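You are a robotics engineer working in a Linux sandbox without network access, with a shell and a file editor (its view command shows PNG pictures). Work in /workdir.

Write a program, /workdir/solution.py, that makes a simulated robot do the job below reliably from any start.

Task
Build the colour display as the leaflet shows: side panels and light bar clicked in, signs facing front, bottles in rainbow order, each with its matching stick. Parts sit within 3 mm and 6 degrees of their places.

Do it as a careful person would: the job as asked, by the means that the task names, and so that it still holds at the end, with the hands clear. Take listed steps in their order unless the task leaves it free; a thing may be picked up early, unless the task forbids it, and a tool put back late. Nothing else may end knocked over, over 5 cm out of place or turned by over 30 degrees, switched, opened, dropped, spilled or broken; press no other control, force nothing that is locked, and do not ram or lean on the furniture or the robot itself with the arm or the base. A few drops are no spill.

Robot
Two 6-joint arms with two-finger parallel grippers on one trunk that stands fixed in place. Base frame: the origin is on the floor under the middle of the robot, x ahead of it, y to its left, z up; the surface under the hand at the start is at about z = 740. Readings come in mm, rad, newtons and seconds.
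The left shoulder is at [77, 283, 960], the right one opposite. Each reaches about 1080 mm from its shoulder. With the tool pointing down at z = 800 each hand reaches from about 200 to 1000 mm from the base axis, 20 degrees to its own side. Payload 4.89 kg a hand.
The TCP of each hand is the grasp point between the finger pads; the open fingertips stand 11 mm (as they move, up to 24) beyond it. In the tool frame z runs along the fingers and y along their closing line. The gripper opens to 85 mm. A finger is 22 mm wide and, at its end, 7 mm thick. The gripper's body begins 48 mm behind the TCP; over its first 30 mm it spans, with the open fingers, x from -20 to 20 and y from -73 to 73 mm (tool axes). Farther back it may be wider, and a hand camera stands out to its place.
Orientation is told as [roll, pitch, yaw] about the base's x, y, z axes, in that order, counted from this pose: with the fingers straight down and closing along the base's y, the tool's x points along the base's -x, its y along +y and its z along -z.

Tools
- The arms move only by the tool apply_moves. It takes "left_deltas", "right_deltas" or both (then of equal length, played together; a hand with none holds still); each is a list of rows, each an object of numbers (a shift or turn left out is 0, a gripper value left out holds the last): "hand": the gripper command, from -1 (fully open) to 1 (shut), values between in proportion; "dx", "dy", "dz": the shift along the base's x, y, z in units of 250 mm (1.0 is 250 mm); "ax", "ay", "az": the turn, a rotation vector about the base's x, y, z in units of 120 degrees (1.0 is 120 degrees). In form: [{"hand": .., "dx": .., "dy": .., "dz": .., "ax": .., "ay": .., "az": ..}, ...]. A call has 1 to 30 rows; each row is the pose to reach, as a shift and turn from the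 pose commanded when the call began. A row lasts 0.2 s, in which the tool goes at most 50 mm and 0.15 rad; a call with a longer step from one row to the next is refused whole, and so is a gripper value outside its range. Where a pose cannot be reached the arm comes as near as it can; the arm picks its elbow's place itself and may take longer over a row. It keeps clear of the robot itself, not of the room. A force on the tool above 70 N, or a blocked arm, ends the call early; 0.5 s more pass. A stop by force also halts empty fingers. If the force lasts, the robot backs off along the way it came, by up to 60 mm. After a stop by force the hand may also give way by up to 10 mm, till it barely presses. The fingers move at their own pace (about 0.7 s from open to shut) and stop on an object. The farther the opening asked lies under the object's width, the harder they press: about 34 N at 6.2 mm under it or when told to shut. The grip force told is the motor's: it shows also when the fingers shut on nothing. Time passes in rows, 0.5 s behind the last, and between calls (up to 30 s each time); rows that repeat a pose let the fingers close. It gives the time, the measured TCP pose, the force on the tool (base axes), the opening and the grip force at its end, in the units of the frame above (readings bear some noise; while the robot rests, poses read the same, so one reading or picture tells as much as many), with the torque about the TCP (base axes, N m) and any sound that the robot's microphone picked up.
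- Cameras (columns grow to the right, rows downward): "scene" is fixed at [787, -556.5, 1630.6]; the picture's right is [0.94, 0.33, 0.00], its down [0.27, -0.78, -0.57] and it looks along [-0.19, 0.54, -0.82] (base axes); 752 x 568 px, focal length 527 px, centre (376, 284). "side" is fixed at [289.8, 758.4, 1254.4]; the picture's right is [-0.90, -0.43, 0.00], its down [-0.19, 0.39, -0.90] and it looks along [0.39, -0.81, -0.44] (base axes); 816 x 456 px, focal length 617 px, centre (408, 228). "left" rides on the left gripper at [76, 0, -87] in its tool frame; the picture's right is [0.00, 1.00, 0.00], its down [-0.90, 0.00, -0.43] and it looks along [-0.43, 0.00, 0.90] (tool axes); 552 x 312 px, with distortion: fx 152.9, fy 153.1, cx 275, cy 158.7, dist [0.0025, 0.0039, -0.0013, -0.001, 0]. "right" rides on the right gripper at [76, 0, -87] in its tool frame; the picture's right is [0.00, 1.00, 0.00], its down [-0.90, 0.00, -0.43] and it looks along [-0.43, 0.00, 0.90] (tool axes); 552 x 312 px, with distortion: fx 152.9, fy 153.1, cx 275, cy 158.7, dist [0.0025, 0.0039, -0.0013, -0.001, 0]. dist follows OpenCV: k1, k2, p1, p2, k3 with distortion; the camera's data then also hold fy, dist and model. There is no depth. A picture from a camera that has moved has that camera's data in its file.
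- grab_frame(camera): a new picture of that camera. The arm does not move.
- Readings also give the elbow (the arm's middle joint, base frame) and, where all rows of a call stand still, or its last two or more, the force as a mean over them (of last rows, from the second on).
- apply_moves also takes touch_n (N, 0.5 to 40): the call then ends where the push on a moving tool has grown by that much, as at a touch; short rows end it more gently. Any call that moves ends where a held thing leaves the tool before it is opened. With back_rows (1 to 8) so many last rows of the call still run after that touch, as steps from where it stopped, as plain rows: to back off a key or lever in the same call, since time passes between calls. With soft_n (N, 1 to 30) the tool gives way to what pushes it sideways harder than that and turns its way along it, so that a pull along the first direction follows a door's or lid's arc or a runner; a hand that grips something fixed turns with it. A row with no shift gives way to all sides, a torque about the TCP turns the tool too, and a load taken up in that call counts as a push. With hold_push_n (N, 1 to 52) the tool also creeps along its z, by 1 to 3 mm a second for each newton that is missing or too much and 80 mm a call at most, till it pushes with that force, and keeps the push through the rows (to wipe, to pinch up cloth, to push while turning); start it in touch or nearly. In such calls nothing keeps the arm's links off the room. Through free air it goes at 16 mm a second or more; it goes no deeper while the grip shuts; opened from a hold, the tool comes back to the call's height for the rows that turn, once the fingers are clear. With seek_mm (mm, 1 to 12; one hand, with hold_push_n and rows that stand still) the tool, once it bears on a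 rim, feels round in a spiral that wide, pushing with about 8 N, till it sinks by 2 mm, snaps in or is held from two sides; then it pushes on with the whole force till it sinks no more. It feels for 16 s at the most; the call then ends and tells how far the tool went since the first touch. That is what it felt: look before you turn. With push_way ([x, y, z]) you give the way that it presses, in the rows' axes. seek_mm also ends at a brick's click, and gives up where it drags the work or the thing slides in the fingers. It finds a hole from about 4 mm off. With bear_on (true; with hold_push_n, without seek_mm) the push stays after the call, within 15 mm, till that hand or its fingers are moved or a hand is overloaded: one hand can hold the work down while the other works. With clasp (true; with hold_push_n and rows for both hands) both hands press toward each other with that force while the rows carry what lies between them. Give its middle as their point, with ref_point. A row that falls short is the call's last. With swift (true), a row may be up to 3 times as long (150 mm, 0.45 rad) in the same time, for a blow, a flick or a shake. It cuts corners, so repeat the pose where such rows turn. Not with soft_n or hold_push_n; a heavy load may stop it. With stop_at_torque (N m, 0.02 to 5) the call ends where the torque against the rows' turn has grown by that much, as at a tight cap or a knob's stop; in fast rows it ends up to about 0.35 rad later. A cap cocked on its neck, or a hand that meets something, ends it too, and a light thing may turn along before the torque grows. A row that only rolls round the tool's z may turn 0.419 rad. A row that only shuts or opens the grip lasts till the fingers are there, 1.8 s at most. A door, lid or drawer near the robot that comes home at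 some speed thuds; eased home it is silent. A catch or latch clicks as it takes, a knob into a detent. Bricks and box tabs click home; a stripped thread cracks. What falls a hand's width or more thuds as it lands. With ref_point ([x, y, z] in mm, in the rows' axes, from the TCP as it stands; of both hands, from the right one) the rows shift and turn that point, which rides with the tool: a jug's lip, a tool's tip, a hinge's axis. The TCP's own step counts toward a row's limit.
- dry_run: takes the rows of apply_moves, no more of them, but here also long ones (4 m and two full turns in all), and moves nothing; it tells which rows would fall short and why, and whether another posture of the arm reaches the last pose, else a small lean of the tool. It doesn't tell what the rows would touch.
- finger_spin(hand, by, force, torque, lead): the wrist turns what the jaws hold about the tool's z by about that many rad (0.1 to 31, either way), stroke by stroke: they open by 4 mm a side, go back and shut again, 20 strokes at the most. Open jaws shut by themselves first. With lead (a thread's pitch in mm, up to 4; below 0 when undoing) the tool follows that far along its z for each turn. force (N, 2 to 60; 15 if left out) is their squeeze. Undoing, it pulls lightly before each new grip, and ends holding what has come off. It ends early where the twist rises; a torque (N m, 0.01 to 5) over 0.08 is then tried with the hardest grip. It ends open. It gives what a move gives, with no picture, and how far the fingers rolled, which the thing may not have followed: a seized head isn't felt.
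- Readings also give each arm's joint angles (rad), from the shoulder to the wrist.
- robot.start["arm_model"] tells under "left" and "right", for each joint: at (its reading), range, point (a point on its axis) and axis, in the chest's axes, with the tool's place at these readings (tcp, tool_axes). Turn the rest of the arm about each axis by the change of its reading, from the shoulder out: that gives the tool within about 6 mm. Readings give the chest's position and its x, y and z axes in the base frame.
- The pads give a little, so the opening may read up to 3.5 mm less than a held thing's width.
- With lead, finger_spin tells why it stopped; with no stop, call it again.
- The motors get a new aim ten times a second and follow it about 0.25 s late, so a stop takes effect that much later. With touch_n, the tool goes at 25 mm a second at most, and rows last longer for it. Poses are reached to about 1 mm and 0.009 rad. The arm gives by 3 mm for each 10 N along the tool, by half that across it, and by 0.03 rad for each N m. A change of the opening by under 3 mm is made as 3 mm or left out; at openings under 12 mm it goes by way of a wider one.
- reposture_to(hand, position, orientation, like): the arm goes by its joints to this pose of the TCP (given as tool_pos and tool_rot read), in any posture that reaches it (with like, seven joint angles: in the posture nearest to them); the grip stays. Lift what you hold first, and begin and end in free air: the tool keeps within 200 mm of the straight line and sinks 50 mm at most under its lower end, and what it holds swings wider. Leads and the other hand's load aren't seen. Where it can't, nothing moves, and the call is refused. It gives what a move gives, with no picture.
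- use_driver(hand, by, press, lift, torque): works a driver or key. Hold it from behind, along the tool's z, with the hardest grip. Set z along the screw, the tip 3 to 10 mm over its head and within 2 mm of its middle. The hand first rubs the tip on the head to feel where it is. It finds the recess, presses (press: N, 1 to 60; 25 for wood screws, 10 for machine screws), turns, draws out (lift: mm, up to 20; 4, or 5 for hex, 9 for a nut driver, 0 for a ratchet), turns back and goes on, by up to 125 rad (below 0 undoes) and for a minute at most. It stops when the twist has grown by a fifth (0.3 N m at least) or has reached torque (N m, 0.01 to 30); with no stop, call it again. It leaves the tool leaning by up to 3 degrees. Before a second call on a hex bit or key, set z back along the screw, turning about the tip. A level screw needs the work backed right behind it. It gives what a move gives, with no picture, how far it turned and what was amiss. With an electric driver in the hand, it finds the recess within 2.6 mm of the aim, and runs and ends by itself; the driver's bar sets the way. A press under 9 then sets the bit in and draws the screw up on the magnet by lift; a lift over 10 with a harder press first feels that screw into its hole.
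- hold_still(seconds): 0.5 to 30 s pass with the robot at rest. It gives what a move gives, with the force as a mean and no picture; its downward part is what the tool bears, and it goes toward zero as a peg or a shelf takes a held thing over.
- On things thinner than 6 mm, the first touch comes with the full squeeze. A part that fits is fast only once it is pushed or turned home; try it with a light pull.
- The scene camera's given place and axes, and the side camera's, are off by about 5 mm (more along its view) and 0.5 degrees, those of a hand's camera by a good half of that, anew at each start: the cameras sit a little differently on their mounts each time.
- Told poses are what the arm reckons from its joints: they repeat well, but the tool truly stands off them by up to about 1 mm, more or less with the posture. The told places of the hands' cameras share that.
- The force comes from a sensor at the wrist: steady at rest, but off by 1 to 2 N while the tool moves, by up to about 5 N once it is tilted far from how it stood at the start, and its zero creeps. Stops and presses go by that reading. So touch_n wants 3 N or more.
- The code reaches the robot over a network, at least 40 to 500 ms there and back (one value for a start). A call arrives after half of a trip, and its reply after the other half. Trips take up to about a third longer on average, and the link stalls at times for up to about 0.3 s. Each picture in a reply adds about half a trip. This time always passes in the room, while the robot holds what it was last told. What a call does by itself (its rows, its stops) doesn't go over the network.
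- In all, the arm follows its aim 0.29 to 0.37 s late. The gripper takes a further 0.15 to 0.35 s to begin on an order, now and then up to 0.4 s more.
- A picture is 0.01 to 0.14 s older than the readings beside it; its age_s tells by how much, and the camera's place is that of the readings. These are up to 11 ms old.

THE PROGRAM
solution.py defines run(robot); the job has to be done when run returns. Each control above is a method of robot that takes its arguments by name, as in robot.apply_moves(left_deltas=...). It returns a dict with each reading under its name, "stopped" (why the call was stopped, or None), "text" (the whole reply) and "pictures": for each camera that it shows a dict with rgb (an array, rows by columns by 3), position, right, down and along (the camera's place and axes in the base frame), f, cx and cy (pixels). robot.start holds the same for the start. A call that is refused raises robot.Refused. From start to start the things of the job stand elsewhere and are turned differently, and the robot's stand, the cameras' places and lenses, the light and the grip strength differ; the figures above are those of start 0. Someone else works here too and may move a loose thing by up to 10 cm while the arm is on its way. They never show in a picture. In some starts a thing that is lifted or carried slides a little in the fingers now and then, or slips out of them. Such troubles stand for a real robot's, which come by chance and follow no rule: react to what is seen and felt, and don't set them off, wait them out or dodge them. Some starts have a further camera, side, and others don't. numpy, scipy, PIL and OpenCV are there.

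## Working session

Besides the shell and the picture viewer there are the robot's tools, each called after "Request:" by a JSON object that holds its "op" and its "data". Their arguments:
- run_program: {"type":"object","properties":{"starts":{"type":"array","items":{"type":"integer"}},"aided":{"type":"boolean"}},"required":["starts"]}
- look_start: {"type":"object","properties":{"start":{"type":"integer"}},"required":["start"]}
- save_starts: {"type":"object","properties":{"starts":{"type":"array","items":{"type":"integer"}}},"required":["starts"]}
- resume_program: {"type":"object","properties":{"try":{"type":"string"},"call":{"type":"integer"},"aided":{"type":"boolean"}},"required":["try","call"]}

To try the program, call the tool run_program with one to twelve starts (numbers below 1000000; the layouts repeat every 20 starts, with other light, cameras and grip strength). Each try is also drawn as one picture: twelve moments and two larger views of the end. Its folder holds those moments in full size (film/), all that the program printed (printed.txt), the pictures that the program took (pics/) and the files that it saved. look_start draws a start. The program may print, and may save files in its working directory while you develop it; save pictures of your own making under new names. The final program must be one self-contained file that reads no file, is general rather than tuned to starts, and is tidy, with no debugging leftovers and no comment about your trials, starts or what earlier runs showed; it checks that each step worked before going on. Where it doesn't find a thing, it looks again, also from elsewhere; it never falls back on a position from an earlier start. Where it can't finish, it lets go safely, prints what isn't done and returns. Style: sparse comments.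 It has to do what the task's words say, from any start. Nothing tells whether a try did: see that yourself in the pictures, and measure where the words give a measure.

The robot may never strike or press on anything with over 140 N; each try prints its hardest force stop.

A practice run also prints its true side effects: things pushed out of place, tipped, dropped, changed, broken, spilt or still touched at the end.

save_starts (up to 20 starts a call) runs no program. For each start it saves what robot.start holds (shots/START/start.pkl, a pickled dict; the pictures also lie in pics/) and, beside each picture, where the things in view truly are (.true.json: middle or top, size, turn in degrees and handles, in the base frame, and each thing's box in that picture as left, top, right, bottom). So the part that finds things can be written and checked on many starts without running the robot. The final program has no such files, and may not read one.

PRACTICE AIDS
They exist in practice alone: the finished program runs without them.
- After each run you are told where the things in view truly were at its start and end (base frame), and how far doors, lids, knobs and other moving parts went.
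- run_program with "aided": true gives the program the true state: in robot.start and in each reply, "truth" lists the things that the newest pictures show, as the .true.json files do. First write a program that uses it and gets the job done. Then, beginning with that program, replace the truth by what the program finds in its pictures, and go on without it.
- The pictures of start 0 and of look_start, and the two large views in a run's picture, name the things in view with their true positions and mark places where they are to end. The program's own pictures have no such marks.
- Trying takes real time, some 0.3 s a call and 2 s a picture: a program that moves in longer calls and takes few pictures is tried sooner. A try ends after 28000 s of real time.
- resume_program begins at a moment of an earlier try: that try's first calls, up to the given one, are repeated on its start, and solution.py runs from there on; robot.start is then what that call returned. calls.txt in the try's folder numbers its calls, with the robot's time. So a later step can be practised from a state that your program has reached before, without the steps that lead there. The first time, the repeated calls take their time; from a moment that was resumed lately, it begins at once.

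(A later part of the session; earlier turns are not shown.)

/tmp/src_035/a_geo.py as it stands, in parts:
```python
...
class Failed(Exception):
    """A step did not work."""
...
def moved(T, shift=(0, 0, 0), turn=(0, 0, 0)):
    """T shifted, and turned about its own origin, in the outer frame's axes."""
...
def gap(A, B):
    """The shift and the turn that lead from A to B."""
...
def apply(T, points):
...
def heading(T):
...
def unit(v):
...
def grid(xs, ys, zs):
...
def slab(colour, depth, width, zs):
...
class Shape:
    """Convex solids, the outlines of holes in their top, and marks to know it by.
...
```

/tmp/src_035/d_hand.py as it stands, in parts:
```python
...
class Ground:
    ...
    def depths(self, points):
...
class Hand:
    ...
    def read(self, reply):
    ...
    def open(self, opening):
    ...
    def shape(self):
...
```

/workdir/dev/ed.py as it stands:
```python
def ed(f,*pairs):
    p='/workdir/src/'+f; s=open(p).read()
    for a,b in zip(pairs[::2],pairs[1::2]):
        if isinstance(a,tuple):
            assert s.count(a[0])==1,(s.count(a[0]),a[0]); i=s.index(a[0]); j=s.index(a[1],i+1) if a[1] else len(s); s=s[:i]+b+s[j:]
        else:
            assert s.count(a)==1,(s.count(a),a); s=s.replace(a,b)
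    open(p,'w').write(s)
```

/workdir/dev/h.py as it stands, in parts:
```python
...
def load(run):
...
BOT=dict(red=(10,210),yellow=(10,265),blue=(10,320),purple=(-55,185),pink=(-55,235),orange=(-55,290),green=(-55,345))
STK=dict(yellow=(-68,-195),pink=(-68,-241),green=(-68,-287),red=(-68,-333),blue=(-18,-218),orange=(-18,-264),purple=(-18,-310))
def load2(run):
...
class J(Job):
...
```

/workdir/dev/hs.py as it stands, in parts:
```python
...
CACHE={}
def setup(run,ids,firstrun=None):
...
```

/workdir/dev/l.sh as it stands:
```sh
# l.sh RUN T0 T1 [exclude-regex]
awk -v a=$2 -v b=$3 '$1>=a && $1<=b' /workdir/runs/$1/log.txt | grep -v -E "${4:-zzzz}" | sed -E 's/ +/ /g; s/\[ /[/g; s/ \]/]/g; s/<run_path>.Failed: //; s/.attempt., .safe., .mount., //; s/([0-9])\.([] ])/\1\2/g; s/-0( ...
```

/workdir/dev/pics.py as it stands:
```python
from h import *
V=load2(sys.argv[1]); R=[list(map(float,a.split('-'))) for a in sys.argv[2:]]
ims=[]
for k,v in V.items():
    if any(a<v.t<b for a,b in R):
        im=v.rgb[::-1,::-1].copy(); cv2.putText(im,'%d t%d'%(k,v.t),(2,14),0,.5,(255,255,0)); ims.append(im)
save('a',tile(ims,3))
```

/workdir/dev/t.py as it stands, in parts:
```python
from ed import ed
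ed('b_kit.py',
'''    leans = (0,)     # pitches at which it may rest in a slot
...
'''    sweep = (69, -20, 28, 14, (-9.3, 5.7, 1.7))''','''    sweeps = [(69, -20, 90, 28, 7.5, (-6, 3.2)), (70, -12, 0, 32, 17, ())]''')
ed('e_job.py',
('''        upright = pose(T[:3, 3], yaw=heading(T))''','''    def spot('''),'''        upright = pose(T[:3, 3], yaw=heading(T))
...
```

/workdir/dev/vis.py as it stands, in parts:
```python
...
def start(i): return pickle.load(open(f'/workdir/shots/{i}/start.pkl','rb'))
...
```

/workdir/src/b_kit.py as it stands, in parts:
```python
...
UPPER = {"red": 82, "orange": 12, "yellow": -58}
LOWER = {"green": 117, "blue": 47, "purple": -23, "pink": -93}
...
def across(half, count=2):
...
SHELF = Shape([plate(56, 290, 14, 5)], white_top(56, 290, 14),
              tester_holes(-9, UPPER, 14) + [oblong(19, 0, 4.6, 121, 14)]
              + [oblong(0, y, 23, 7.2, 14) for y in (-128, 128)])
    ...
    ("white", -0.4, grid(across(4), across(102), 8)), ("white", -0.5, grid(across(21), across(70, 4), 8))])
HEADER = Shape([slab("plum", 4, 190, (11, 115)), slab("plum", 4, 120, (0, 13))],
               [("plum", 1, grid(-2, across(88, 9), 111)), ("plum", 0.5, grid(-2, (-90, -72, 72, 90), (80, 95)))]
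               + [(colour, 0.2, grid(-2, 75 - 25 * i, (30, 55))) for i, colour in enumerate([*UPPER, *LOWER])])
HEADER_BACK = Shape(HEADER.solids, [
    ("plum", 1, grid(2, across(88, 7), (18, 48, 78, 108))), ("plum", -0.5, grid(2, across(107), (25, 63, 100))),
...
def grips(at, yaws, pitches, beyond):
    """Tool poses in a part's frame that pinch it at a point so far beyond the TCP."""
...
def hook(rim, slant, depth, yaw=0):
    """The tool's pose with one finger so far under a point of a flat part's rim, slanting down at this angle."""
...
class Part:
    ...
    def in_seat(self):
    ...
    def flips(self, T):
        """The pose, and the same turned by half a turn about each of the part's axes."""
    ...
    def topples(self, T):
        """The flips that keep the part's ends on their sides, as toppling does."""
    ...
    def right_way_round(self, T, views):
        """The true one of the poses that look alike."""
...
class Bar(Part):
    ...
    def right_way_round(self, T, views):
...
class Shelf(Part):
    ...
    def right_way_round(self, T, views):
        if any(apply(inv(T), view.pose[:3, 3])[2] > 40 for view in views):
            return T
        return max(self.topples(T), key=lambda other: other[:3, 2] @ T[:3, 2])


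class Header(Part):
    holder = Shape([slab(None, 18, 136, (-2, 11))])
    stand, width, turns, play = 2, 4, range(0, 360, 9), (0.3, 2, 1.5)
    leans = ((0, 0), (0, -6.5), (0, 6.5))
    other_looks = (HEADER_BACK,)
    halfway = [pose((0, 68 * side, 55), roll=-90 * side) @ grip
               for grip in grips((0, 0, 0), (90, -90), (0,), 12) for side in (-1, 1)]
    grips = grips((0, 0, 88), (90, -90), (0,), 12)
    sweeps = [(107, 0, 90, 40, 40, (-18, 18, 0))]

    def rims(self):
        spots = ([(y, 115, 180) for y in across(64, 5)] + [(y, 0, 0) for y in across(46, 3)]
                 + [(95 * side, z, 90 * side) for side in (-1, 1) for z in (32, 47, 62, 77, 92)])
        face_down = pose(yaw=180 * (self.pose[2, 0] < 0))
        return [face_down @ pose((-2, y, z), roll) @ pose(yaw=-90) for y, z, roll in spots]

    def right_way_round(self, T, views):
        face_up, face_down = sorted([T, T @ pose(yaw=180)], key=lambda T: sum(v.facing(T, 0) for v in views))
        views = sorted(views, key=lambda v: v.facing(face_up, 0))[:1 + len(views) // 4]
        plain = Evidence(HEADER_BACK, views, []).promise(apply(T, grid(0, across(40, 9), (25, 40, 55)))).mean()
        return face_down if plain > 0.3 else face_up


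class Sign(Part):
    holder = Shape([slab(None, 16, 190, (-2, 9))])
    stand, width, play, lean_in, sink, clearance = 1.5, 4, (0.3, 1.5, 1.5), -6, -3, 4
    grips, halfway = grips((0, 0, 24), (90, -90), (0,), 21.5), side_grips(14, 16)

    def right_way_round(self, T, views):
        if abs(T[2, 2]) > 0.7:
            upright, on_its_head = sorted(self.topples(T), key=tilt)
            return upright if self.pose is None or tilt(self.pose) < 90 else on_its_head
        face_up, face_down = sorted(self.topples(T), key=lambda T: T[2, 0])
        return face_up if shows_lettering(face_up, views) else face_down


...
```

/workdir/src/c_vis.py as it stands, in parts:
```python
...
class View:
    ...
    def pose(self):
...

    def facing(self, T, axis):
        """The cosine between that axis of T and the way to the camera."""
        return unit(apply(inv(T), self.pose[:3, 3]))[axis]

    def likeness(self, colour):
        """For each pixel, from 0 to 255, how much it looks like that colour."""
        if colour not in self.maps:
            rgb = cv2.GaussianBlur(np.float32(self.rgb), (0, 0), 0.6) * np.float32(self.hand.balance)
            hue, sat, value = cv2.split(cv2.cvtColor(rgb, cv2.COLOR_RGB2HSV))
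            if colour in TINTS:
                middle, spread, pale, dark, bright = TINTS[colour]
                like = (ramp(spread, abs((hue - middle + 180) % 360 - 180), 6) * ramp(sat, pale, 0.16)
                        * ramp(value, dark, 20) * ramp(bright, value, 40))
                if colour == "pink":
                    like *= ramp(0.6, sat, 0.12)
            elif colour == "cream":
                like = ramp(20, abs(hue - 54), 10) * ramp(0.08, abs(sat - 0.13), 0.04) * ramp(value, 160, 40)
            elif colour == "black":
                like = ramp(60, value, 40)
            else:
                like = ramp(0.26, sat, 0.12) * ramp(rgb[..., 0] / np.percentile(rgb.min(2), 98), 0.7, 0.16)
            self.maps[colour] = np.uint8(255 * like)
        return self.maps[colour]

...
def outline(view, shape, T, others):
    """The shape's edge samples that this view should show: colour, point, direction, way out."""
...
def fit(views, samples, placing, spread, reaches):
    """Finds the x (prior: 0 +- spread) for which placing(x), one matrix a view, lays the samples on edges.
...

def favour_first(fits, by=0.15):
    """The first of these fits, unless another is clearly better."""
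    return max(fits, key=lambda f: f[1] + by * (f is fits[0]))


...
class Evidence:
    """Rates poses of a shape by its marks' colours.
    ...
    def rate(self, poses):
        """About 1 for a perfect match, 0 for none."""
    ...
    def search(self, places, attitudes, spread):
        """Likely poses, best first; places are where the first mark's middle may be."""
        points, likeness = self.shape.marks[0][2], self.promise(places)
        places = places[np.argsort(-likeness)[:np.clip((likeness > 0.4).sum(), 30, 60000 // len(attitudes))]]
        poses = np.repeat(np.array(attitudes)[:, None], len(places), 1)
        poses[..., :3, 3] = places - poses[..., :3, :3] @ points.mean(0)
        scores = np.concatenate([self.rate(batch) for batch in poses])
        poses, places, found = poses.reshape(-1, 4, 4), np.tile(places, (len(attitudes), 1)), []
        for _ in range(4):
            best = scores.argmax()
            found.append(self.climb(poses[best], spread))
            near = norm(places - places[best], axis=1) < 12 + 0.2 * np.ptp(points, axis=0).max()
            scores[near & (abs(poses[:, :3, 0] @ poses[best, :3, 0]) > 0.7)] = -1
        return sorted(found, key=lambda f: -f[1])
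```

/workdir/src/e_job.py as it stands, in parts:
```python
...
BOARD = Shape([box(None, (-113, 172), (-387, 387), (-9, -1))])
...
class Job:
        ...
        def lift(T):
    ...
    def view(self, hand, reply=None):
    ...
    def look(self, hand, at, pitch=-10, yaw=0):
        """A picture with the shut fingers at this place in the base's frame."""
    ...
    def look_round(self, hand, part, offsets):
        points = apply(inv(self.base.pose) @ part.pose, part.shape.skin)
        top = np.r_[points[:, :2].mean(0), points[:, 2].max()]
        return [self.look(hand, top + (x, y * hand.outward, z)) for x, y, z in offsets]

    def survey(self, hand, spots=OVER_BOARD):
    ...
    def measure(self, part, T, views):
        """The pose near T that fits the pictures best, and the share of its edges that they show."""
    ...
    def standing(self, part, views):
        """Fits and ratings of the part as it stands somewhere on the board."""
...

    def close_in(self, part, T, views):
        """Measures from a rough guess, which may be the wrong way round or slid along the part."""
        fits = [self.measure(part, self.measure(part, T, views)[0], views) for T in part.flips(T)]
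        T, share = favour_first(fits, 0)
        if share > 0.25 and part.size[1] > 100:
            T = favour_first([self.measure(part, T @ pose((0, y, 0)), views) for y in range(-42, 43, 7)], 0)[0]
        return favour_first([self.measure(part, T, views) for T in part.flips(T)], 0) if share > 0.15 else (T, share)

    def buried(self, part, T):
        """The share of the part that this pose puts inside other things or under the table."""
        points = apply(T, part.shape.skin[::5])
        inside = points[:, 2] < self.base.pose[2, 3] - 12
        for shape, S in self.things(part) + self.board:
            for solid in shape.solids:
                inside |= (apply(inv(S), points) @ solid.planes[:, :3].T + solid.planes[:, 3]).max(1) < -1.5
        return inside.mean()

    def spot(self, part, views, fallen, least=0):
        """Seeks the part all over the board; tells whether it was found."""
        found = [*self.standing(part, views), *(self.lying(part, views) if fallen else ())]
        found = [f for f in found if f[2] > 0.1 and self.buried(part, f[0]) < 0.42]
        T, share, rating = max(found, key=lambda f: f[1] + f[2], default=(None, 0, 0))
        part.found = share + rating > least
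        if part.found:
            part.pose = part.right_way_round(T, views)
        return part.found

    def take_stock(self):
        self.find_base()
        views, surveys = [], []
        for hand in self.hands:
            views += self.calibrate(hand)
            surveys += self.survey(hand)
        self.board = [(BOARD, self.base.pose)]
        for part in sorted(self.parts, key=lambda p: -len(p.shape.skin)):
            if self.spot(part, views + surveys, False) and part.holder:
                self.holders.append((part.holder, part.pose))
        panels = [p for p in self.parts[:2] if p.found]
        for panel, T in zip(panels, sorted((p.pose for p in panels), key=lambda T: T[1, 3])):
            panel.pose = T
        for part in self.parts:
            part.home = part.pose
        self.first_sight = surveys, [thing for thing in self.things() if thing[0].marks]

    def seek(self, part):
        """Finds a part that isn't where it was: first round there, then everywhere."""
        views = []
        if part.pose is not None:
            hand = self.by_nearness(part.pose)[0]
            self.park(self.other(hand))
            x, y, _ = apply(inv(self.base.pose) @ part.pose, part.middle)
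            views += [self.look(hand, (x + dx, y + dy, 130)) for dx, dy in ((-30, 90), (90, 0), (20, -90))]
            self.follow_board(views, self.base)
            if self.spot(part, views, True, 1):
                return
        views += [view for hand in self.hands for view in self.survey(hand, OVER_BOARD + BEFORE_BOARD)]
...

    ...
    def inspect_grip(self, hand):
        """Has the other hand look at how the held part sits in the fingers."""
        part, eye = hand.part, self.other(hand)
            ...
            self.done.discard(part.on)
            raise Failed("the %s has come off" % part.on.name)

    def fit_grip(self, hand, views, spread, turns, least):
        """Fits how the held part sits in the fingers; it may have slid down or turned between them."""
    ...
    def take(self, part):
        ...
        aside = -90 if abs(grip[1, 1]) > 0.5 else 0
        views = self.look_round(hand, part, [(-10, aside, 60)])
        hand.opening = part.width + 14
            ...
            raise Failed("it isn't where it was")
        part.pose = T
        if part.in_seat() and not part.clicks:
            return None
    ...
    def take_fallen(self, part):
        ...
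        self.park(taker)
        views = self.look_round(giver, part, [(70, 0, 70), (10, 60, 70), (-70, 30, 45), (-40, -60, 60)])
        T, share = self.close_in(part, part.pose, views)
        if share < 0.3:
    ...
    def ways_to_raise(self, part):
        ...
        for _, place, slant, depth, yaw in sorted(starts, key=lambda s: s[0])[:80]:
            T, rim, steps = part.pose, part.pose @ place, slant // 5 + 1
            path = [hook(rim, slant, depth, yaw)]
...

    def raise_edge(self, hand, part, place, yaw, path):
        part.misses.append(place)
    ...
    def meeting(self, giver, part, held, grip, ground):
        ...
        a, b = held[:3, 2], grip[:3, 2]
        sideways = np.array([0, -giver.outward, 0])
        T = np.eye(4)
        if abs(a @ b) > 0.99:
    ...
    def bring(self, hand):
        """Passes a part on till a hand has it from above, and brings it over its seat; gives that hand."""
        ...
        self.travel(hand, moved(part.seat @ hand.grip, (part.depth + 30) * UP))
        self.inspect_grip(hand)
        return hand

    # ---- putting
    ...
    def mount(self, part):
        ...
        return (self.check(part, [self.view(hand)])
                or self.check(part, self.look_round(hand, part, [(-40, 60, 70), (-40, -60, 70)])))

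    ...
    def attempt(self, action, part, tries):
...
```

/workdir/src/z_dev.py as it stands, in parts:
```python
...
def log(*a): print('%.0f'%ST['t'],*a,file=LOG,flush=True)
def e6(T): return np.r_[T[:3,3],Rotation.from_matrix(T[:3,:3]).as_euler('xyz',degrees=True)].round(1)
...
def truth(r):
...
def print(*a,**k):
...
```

View /workdir/v/a.png

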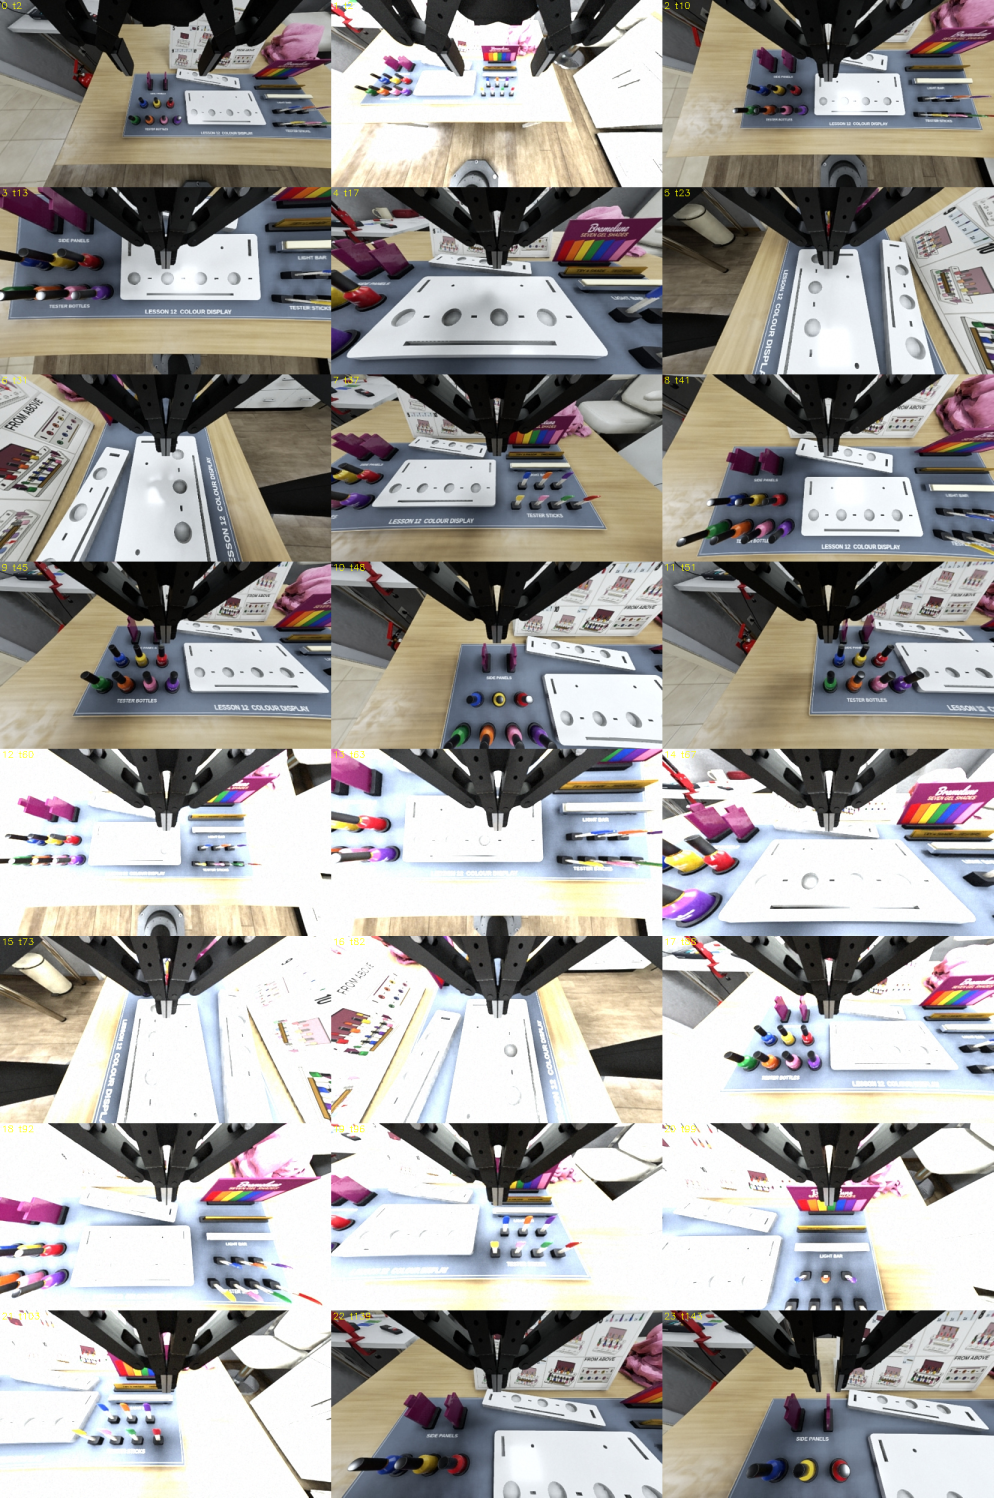

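```bash
cd /workdir; cat > dev/stock.py <<'E'
exec(open('dev/hs.py').read())
HOME={'header sign':(148,-278),'front sign':(94,-278),'light bar':(43,-278),'right side panel':(105,230),'left side panel':(105,300),**{c+' bottle':p for c,p in BOT.items()},**{c+' stick':p for c,p in STK.items()}}
for run in sys.argv[1:]:
    try: V=load2(run)
    except Exception as e: print(run,'x'); continue
    n=max(k for k,v in V.items() if v.poses['shelf'] is None); vs=[V[k] for k in range(2,n+1)]
    j=J.__new__(J); j.base=PARTS['base']; j.base.pose=V[n].poses['base']; j.parts=[p for p in PARTS.values() if p is not j.base]; j.holders=[]; j.board=[(BOARD,j.base.pose)]
    for p in j.parts: p.pose=p.home=None
    out=[]; t=time.time()
    for p in sorted(j.parts,key=lambda p:-len(p.shape.skin)):
        f=[f for f in j.standing(p,vs) if f[2]>.1 and j.buried(p,f[0])<.42]
        if not f: out.append((0,p.name,0,0,999)); continue
        T,a,b=max(f,key=lambda f:f[1]+f[2]); p.pose=p.right_way_round(T,vs)
        if p.holder: j.holders.append((p.holder,p.pose))
        r=inv(j.base.pose)@p.pose
        e=norm(apply(T,p.middle)-vs[-1].truth['upper display shelf']['centre']) if p.name=='shelf' else min(norm(r[:2,3]-HOME[k]) for k in HOME if k[-10:]==p.name[-10:])
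        if p.name=='header sign' and abs(heading(r))>5: e=500
        out.append((a+b,p.name,a,b,e))
    print(run,'dazzled' if any(v.dazzled for v in vs) else '','%.0fs'%(time.time()-t),['%s %.2f+%.2f'%o[1:4] for o in sorted(out)[:3]],'BAD',['%s %.2f+%.2f %.0f'%o[1:] for o in out if o[4]>3.5],flush=True)
E
sed -i 's/(likeness > 0.4).sum(), 30, 60000/(likeness > 0.4).sum(), 200, 60000/' src/c_vis.py
export OMP_NUM_THREADS=1 OPENBLAS_NUM_THREADS=1; python3 dev/stock.py 038_start2 015_start2 038_start{3,6,9} 035_start4{0,1,2} > /tmp/s1 & python3 dev/stock.py 035_start4{3,4,6,7,9} 022_start{20,25,27} > /tmp/s2; wait; cat /tmp/s1 /tmp/s2
```

```text
038_start2 dazzled 26s ['red stick 0.57+0.27', 'pink stick 0.56+0.31', 'yellow stick 0.61+0.34'] BAD []
015_start2 x
038_start3  25s ['red stick 0.62+0.39', 'green stick 0.55+0.52', 'purple stick 0.62+0.47'] BAD []
038_start6  26s ['red stick 0.68+0.38', 'green stick 0.58+0.54', 'blue stick 0.61+0.55'] BAD []
038_start9  26s ['red stick 0.60+0.29', 'green stick 0.49+0.48', 'blue stick 0.58+0.50'] BAD []
035_start40  25s ['red stick 0.58+0.33', 'green stick 0.53+0.48', 'purple stick 0.63+0.46'] BAD []
035_start41  25s ['red stick 0.58+0.36', 'green stick 0.55+0.51', 'purple stick 0.63+0.47'] BAD []
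035_start42  25s ['red stick 0.50+0.36', 'green stick 0.47+0.53', 'purple stick 0.57+0.44'] BAD []
035_start43  25s ['red stick 0.61+0.36', 'green stick 0.55+0.51', 'orange stick 0.62+0.49'] BAD []
035_start44 dazzled 25s ['red stick 0.63+0.34', 'orange stick 0.60+0.45', 'green stick 0.55+0.51'] BAD []
035_start46  25s ['red stick 0.63+0.38', 'orange stick 0.61+0.43', 'yellow stick 0.61+0.46'] BAD ['blue stick 0.51+0.57 4']
035_start47  25s ['red stick 0.48+0.36', 'green stick 0.47+0.49', 'purple stick 0.58+0.44'] BAD []
035_start49  26s ['red stick 0.49+0.30', 'green stick 0.44+0.44', 'orange stick 0.50+0.41'] BAD []
022_start20  25s ['red stick 0.60+0.35', 'green stick 0.55+0.50', 'blue stick 0.55+0.52'] BAD []
022_start25  26s ['red stick 0.53+0.30', 'yellow stick 0.58+0.45', 'purple stick 0.55+0.49'] BAD []
022_start27  25s ['red stick 0.55+0.35', 'purple stick 0.54+0.42', 'green stick 0.51+0.49'] BAD []
```

```bash
cd /workdir; python3 - <<'E'
import sys; sys.path.insert(0,'dev')
from ed import ed
ed('e_job.py','''        for part in self.parts:
            part.home = part.pose
''','',
'''            if self.spot(part, views + surveys, False) and part.holder:
                self.holders.append((part.holder, part.pose))
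''','''            if not self.spot(part, views + surveys, False, 0.55):
                self.attempt(self.seek, part, 1)
            if part.found and part.holder:
                self.holders.append((part.holder, part.pose))
''','def spot(self, part, views, fallen, least=0):','def spot(self, part, views, fallen, least):',
'''        part.pose = T
        if part.in_seat() and not part.clicks:''','''        part.pose, part.home = T, T if part.home is None else part.home
        if part.in_seat() and not part.clicks:''')
E
cd dev; python3 pics.py 038_start3 425-438 519-562; cp ../v/a.png ../v/a1.png;  python3 pics.py 038_start6 623-667; python3 - <<'E'
import cv2,numpy as np; a=np.vstack([cv2.imread('../v/a1.png'),cv2.imread('../v/a.png')]); cv2.imwrite('../v/a.png',cv2.resize(a,None,fx=.8,fy=.8,interpolation=cv2.INTER_AREA))
E
```

```text
(no output)
```

View /workdir/v/a.png

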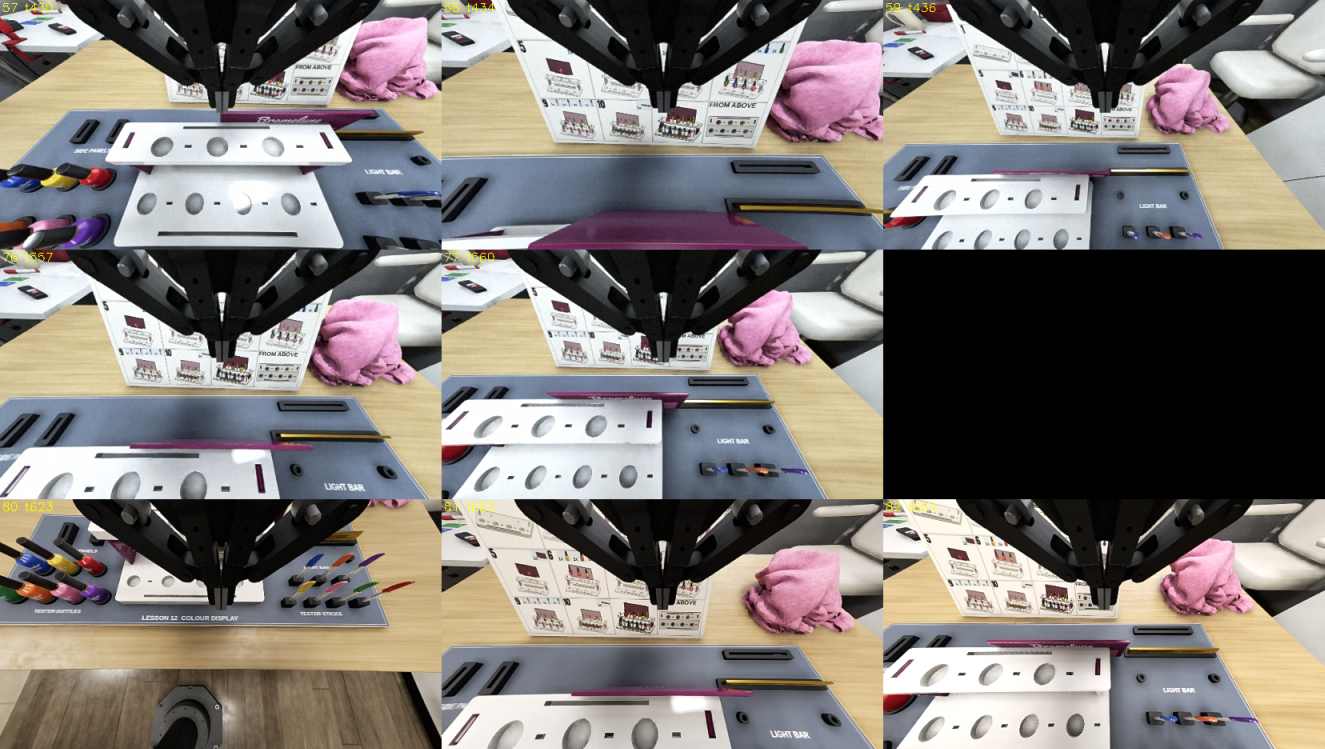

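```bash
cd /workdir; python3 - <<'E'
import pickle,numpy as np
s=pickle.load(open('shots/0/start.pkl','rb'))
for k in ('left','right'): print(k,np.round(s['arm_model'][k]['range'],2).tolist(),s[k+'_joint angles'])
E
bash dev/l.sh 038_start9 345 450 'fit |search|SAYS|STOP' | head; bash dev/l.sh 038_start6 308 362 'fit |search|STOP' | head -12;  bash dev/l.sh 038_start2 437 530 'fit |search|STOP' | head -12
```

```text
left [[-2.97, 2.97], [-1.66, 1.95], [0.0, 0.0], [0.03, 2.86], [-1.15, 4.76], [-2.97, 2.97], [-3.05, 3.05]] [-0.122, 0.182, 0.0, 1.56, 1.742, 1.571, -0.12]
right [[-2.97, 2.97], [-1.66, 1.95], [0.0, 0.0], [0.03, 2.86], [-1.15, 4.76], [-2.97, 2.97], [-3.05, 3.05]] [0.232, 0.087, 0.0, 1.707, 1.794, 1.571, 0.232]
345 WAYS right [142.2 4.4 14.3 -180 -0.1 179.6] 593 117 w56 a0.0 [838 -148 767 0 0 -90] [606 -13 897 45 0 0] [565 13 907 -45 0 0]
366 GRIP right shelf 56.0 [142.2 4.4 14.3 -180 -0.1 179.6] [-0.6 -3.1 -6 -179.8 -0.1 -90.2] ERR [-0.5 0.6 0.3] tilt 180/179.9
384 GRIP left shelf 14.0 [-91.6 140.8 144.8 179.9 45.1 -90.7] [-26 38 7 90 0 -90] ERR [-0.6 -0.3 -0.2] tilt 135/134.9
384 LETGO shelf [-131.6 140.8 70.8 179.9 45.1 -90.7] [0.4 -0.3 -2.5] ERR [-0.6 -0.3 -0.2] tilt 135/134.9
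412 GRIP right shelf 56.0 [-127 152.1 126.9 0.4 45.2 -90.3] [0 0 20.7 0 0 90] ERR [0.9 0.8 0.9] tilt 45/45.2
412 LETGO shelf [-167 152.1 52.9 0.4 45.2 -90.3] [-0.6 1.4 -1.8] ERR [0.9 0.8 0.9] tilt 45/45.2
448 HELD shelf [-0.2 -0.2 20.3 -0.4 -0.2 89.8] ERR [0.3 0.9 0.3] tilt 0/0.4
448 INSPECT shelf [-0.2 -0.2 20.3 -0.4 -0.2 89.8] ERR [0.3 0.9 0.3] tilt 0/0.4
448 RECOVERED shelf ERR [0.3 0.9 0.3] tilt 0/0.4
308 WAYS right [108.4 0.4 13.8 -180 0.1 179.6] 551 285 w56 a0.0 [708 -153 779 0 0 90] [466 -18 892 45 0 0] [508 18 896 -45 0 0]
325 GRIP right shelf 55.9 [108.4 0.4 13.8 -180 0.1 179.6] [-2.3 -2.6 -14.3 -179.8 0 90.2] ERR [-2.5 -0.1 -0.3] tilt 0/179.9
343 GRIP left shelf 14.0 [-127.4 145.2 133.5 -179.8 -45 89.8] [26 38 7 90 0 90] ERR [-0.3 0.8 1.4] tilt 45/135.0
343 LETGO shelf [-167.4 145.2 59.5 -179.8 -45 89.8] [-0.8 -0.5 -3] ERR [-0.3 0.8 1.4] tilt 45/135.0
359 OFF left [468 14 907.5 45 0 180] [-4.62 3.46 -0.24] [0 -0.26 -0.28] [-1.6 -0.2 0.3]
361 OFF left [468 14 907.5 45 0 180] [-3.72 4.26 2.56] [0 -0.25 -0.28] [-2.1 0.7 -0.5]
362 TROUBLE it is out of reach ['mount', 'take', 'take_fallen', 'pass_over', 'bring', 'pass_over', 'travel', 'follow', 'follow']
437 WAYS left [65.9 15.8 27.3 14 1 86] 650 111 w56 a0.0 [786 64 786 -1 0 -4] [616 7 859 -45 0 0] [558 -7 882 44 10 -10]
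457 GRIP left shelf 56.1 [65.9 15.8 27.3 14 1 86] [-0.3 -21.1 11 0 -14 -89.7] ERR [-0.3 -0.4 -0.3] tilt 14/14.0
476 GRIP right shelf 14.1 [-104 -49.7 103.6 14.1 45 90] [-26 38 7 90 0 -90] ERR [-0.1 -0.3 -0.1] tilt 47/46.7
476 LETGO shelf [-144 -49.7 29.6 14.1 45 90] [0.9 -0.8 -2.1] ERR [-0.1 -0.3 -0.1] tilt 47/46.7
500 GRIP left shelf 56.1 [-91.2 -50.1 79 0.6 45 90.3] [0 0 20.7 0 0 -90] ERR [0.1 0.4 0.5] tilt 45/45.0
500 LETGO shelf [-131.2 -50.1 5 0.6 45 90.3] [-0.2 -4.3 -0.4] ERR [0.1 0.4 0.5] tilt 45/45.0
527 HELD shelf [0.3 0 20.7 -0.9 -0.1 -89.9] ERR [0.5 0.3 -0.7] tilt 2/1.1
527 INSPECT shelf [0.3 0 20.7 -0.9 -0.1 -89.9] ERR [0.5 0.3 -0.7] tilt 2/1.1
527 RECOVERED shelf ERR [0.5 0.3 -0.7] tilt 2/1.1
530 HELD shelf [0.4 -0.1 20.7 -1.8 0 -89.8] ERR [0.2 0.4 -0.7] tilt 1/0.9
```

```bash
cd /workdir; python3 - <<'E'
import sys; sys.path.insert(0,'dev')
from ed import ed
ed('c_vis.py',('''    def facing(self''','''    def likeness(self'''),'',
'''def favour_first(''','''def shows_holes(T, views):
    """The share of the holes' rims that show where this pose of the shelf has them."""
    rims = [list(outline(v, SHELF, T, []))[1:] for v in views]
    return fit(views, rims, lambda x: [inv(v.pose) @ T for v in views], (), (1.5,))[1]


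def favour_first(''')
ed('b_kit.py',('HEADER = Shape(','HEADER_BACK'),'''RAINBOW = Shape([slab(None, 4, 175, (20, 65))],
                [(colour, 0.2, grid(-2, 75 - 25 * i, (30, 55))) for i, colour in enumerate([*UPPER, *LOWER])])
HEADER = Shape([slab("plum", 4, 190, (11, 115)), slab("plum", 4, 120, (0, 13))],
               [("plum", 1, grid(-2, across(88, 9), 111)), ("plum", 0.5, grid(-2, (-90, -72, 72, 90), (80, 95)))]
               + RAINBOW.marks)
''',
('''        face_up, face_down = sorted([T, T @ pose(yaw=180)]''','''

class Sign'''),'''        flips = self.flips(T)
        rainbow = np.max([Evidence(RAINBOW, [view], []).rate(np.array(flips)) for view in views], axis=0)
        if rainbow.max() > 0.4:
            return flips[rainbow.argmax()]
        if abs(T[2, 0]) > 0.6 or self.pose is None:
            return max(T, T @ pose(yaw=180), key=lambda T: T[2, 0])
        return min(flips, key=lambda T: norm(gap(self.pose, T)[1]))
''',
('''        if any(apply(inv(T), view.pose[:3, 3])[2] > 40''','''

class Header'''),'''        flips = self.flips(T)
        holes = [shows_holes(T, views) for T in flips]
        if max(holes) > 0.3:
            return flips[np.argmax(holes)]
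        return min(self.topples(T), key=lambda T: max(apply(inv(T), view.pose[:3, 3])[2] for view in views))
''',
'''    grips = grips((0, 0, 88), (90, -90), (0,), 12)
''','''    grips = grips((0, 0, 88), (90, -90), (0,), 12) + grips((0, 0, 105), (90, -90), (0,), 12)
''')
ed('e_job.py','''        return [self.look(hand, top + (x, y * hand.outward, z)) for x, y, z in offsets]
''','''        return [self.look(hand, top + (x, y * hand.outward, z), yaw=yaw * hand.outward) for x, y, z, yaw in offsets]
''','[(-10, aside, 60)]','[(-10, aside, 60, 0)]',
'[(70, 0, 70), (10, 60, 70), (-70, 30, 45), (-40, -60, 60)]','[(70, 20, 60, -90), (50, -20, 70, 0), (-70, 40, 45, 0), (-40, -60, 60, 0)]',
'[(-40, 60, 70), (-40, -60, 70)]','[(-40, 60, 70, 0), (-40, -60, 70, 0)]',
'''            views += [self.look(hand, (x + dx, y + dy, 130)) for dx, dy in ((-30, 90), (90, 0), (20, -90))]
''','''            views += [self.look(hand, (x + dx, y + dy * hand.outward, 130), yaw=yaw * hand.outward)
                      for dx, dy, yaw in ((-30, -90, 0), (80, -20, 0), (60, 50, -90), (0, 90, 0))]
''',
('''    def close_in(self''','''    def buried'''),'''    def close_in(self, part, T, views, by=0):
        """Measures from a guess, which may be the wrong way round or slid along the part; `by` favours the guess."""
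        T, share = favour_first([self.measure(part, self.measure(part, T, views)[0], views) for T in part.flips(T)], by)
        if share > 0.25 and part.size[1] > 100:
            slides = sorted(range(-42, 43, 7), key=abs)
            T = favour_first([self.measure(part, T @ pose((0, y, 0)), views) for y in slides], by)[0]
        return favour_first([self.measure(part, T, views) for T in part.flips(T)], by) if share > 0.15 else (T, share)

''','''self.close_in(part, part.pose, views)''','''self.close_in(part, part.pose, views, 0.04)''',
'''        sideways = np.array([0, -giver.outward, 0])
''','''        # a little askew, so that half a turn of the giver's wrist stays short of its stop
        sideways = unit(np.array([0.2, -giver.outward, 0]))
''',
('''            T, rim, steps = part.pose''','''    def raise_edge'''),'''            T, rim, steps, jammed = part.pose, part.pose @ place, slant // 5, 0
            path = [hook(rim, slant, depth, yaw)]
            for step in range(steps):
                path.append(hook(T @ place, slant - 5 * step, depth + (28 - depth) * step / steps, yaw))
                core = apply(T, part.core)
                foot = pose(core[(near.depths(core).clip(max=-2) + 0.05 * core @ rim[:3, 2]).argmax()])
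                T = moved(foot, turn=np.radians(5) * rim[:3, 0]) @ inv(foot) @ T
                jammed = max(jammed, (near.depths(apply(T, part.core)) > 8).mean())
            path.append(T @ place @ pose((0, part.width / 2 + 4, 4), yaw=yaw))
            if jammed < 0.02 and max(near.lift(apply(tool, body)) for tool in path) < 1:
                yield place, yaw, path

''',
'''        self.inspect_grip(hand)
        return hand
''','''        views = self.inspect_grip(hand)
        if isinstance(part, Header):
            T = part.right_way_round(part.pose, views)
            if norm(gap(T, part.pose)[1]) > 1:
                part.pose, hand.grip = T, inv(T) @ hand.pose
                return self.bring(hand)
        return hand
''','''            raise Failed("the %s has come off" % part.on.name)
''','''            raise Failed("the %s has come off" % part.on.name)
        return views
''','''"""Has the other hand look at how the held part sits in the fingers."""''','''"""Has the other hand look at how the held part sits in the fingers; gives the views."""''')
E
cat > /tmp/e.py <<'E'
exec(open('dev/hs.py').read())
import re
for run in ('038_start3','038_start6','038_start9','038_start2'):
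    V=load2(run); CACHE[run]=V
    for l in open(f'runs/{run}/log.txt'):
        w=l.split()
        if len(w)>2 and w[1]=='MOUNT': name=l.split('MOUNT ')[1].split(' [')[0]
        if len(w)>2 and w[1]=='WAYS' and w[2]!='aside':
            ids=[k for k,v in V.items() if v.t<int(w[0])+.6][-4:]; j,vs=setup(run,ids); p=PARTS[name]; P0=p.pose
            T,s=j.close_in(p,p.pose,vs,.04); R=p.right_way_round(T,vs)
            print(run,w[0],name,e6(inv(j.base.pose)@P0).round(),e6(inv(j.base.pose)@R).round(),'%.2f'%s,np.array([shows_holes(F,vs) for F in p.flips(R)]) if name=='shelf' else np.max([Evidence(RAINBOW,[v],[]).rate(np.array(p.flips(R))) for v in vs],0))
    j,vs=setup(run,[22]+list(range(2,22))); print('  stock',np.array([shows_holes(F,vs) for F in PARTS['shelf'].flips(PARTS['shelf'].pose)]),np.max([Evidence(RAINBOW,[v],[]).rate(np.array(PARTS['header sign'].flips(PARTS['header sign'].pose))) for v in vs],0))
E
python3 /tmp/e.py 2>&1 | grep -v Gimbal
```

```text
038_start3 384 header sign [ 138. -210.    0.    0.  -44.  -11.] [ 138. -210.   -0.   -0.  -44.  -11.] 0.77 [0.13 0.11 0.13 0.13]
038_start3 565 header sign [ 82. -88.   1.  -1.  -8.  -0.] [ 85. -85.   0.   1. -10.   0.] 0.51 [0.12 0.05 0.09 0.  ]
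  stock [0.91 0.   0.   0.24] [0.9  0.45 0.09 0.13]
038_start6 308 shelf [108.   0.  -0.   0.  -0.  -0.] [108.   0.  -0.  -0.  -0.  -0.] 0.98 [0.98 0.   0.   0.28]
038_start6 424 shelf [104. -40.  28. -11.  90. -12.] [104. -41.  29. 175.  90. 174.] 0.91 [0.   0.23 0.25 0.  ]
038_start6 670 header sign [ 85. -76.  -0.   0. -10.   0.] [ 78. -41.  -2.   0.  -6.  -0.] 0.63 [0.06 0.14 0.11 0.13]
038_start6 825 header sign [ 141. -197.    0.   -0.  -45.  -12.] [ 141. -196.    0.   -0.  -45.  -12.] 0.81 [0.13 0.14 0.13 0.13]
  stock [0.98 0.   0.   0.26] [0.9  0.44 0.1  0.13]
038_start9 345 shelf [142.   4.  14. 180.   0. 180.] [ 142.    4.   14. -180.   -0.  180.] 0.99 [0.   0.23 0.24 0.  ]
038_start9 537 header sign [ 109. -142.   -1.    0.  -24.   -1.] [ 109. -142.   -0.    0.  -24.   -1.] 0.71 [0.21 0.05 0.11 0.08]
038_start9 717 header sign [ 76. -66.  -0.  -0.  -4.   0.] [ 81. -67.   1.  -1.  -7.  -0.] 0.78 [0.1  0.12 0.06 0.01]
  stock [0.99 0.   0.   0.25] [0.9  0.43 0.09 0.13]
038_start2 437 shelf [122.  12.  29. 166.   0. -94.] [66. 16. 27. 14.  1. 86.] 0.98 [0.99 0.   0.   0.17]
  stock [0.58 0.   0.   0.18] [0.12 0.33 0.11 0.13]
```

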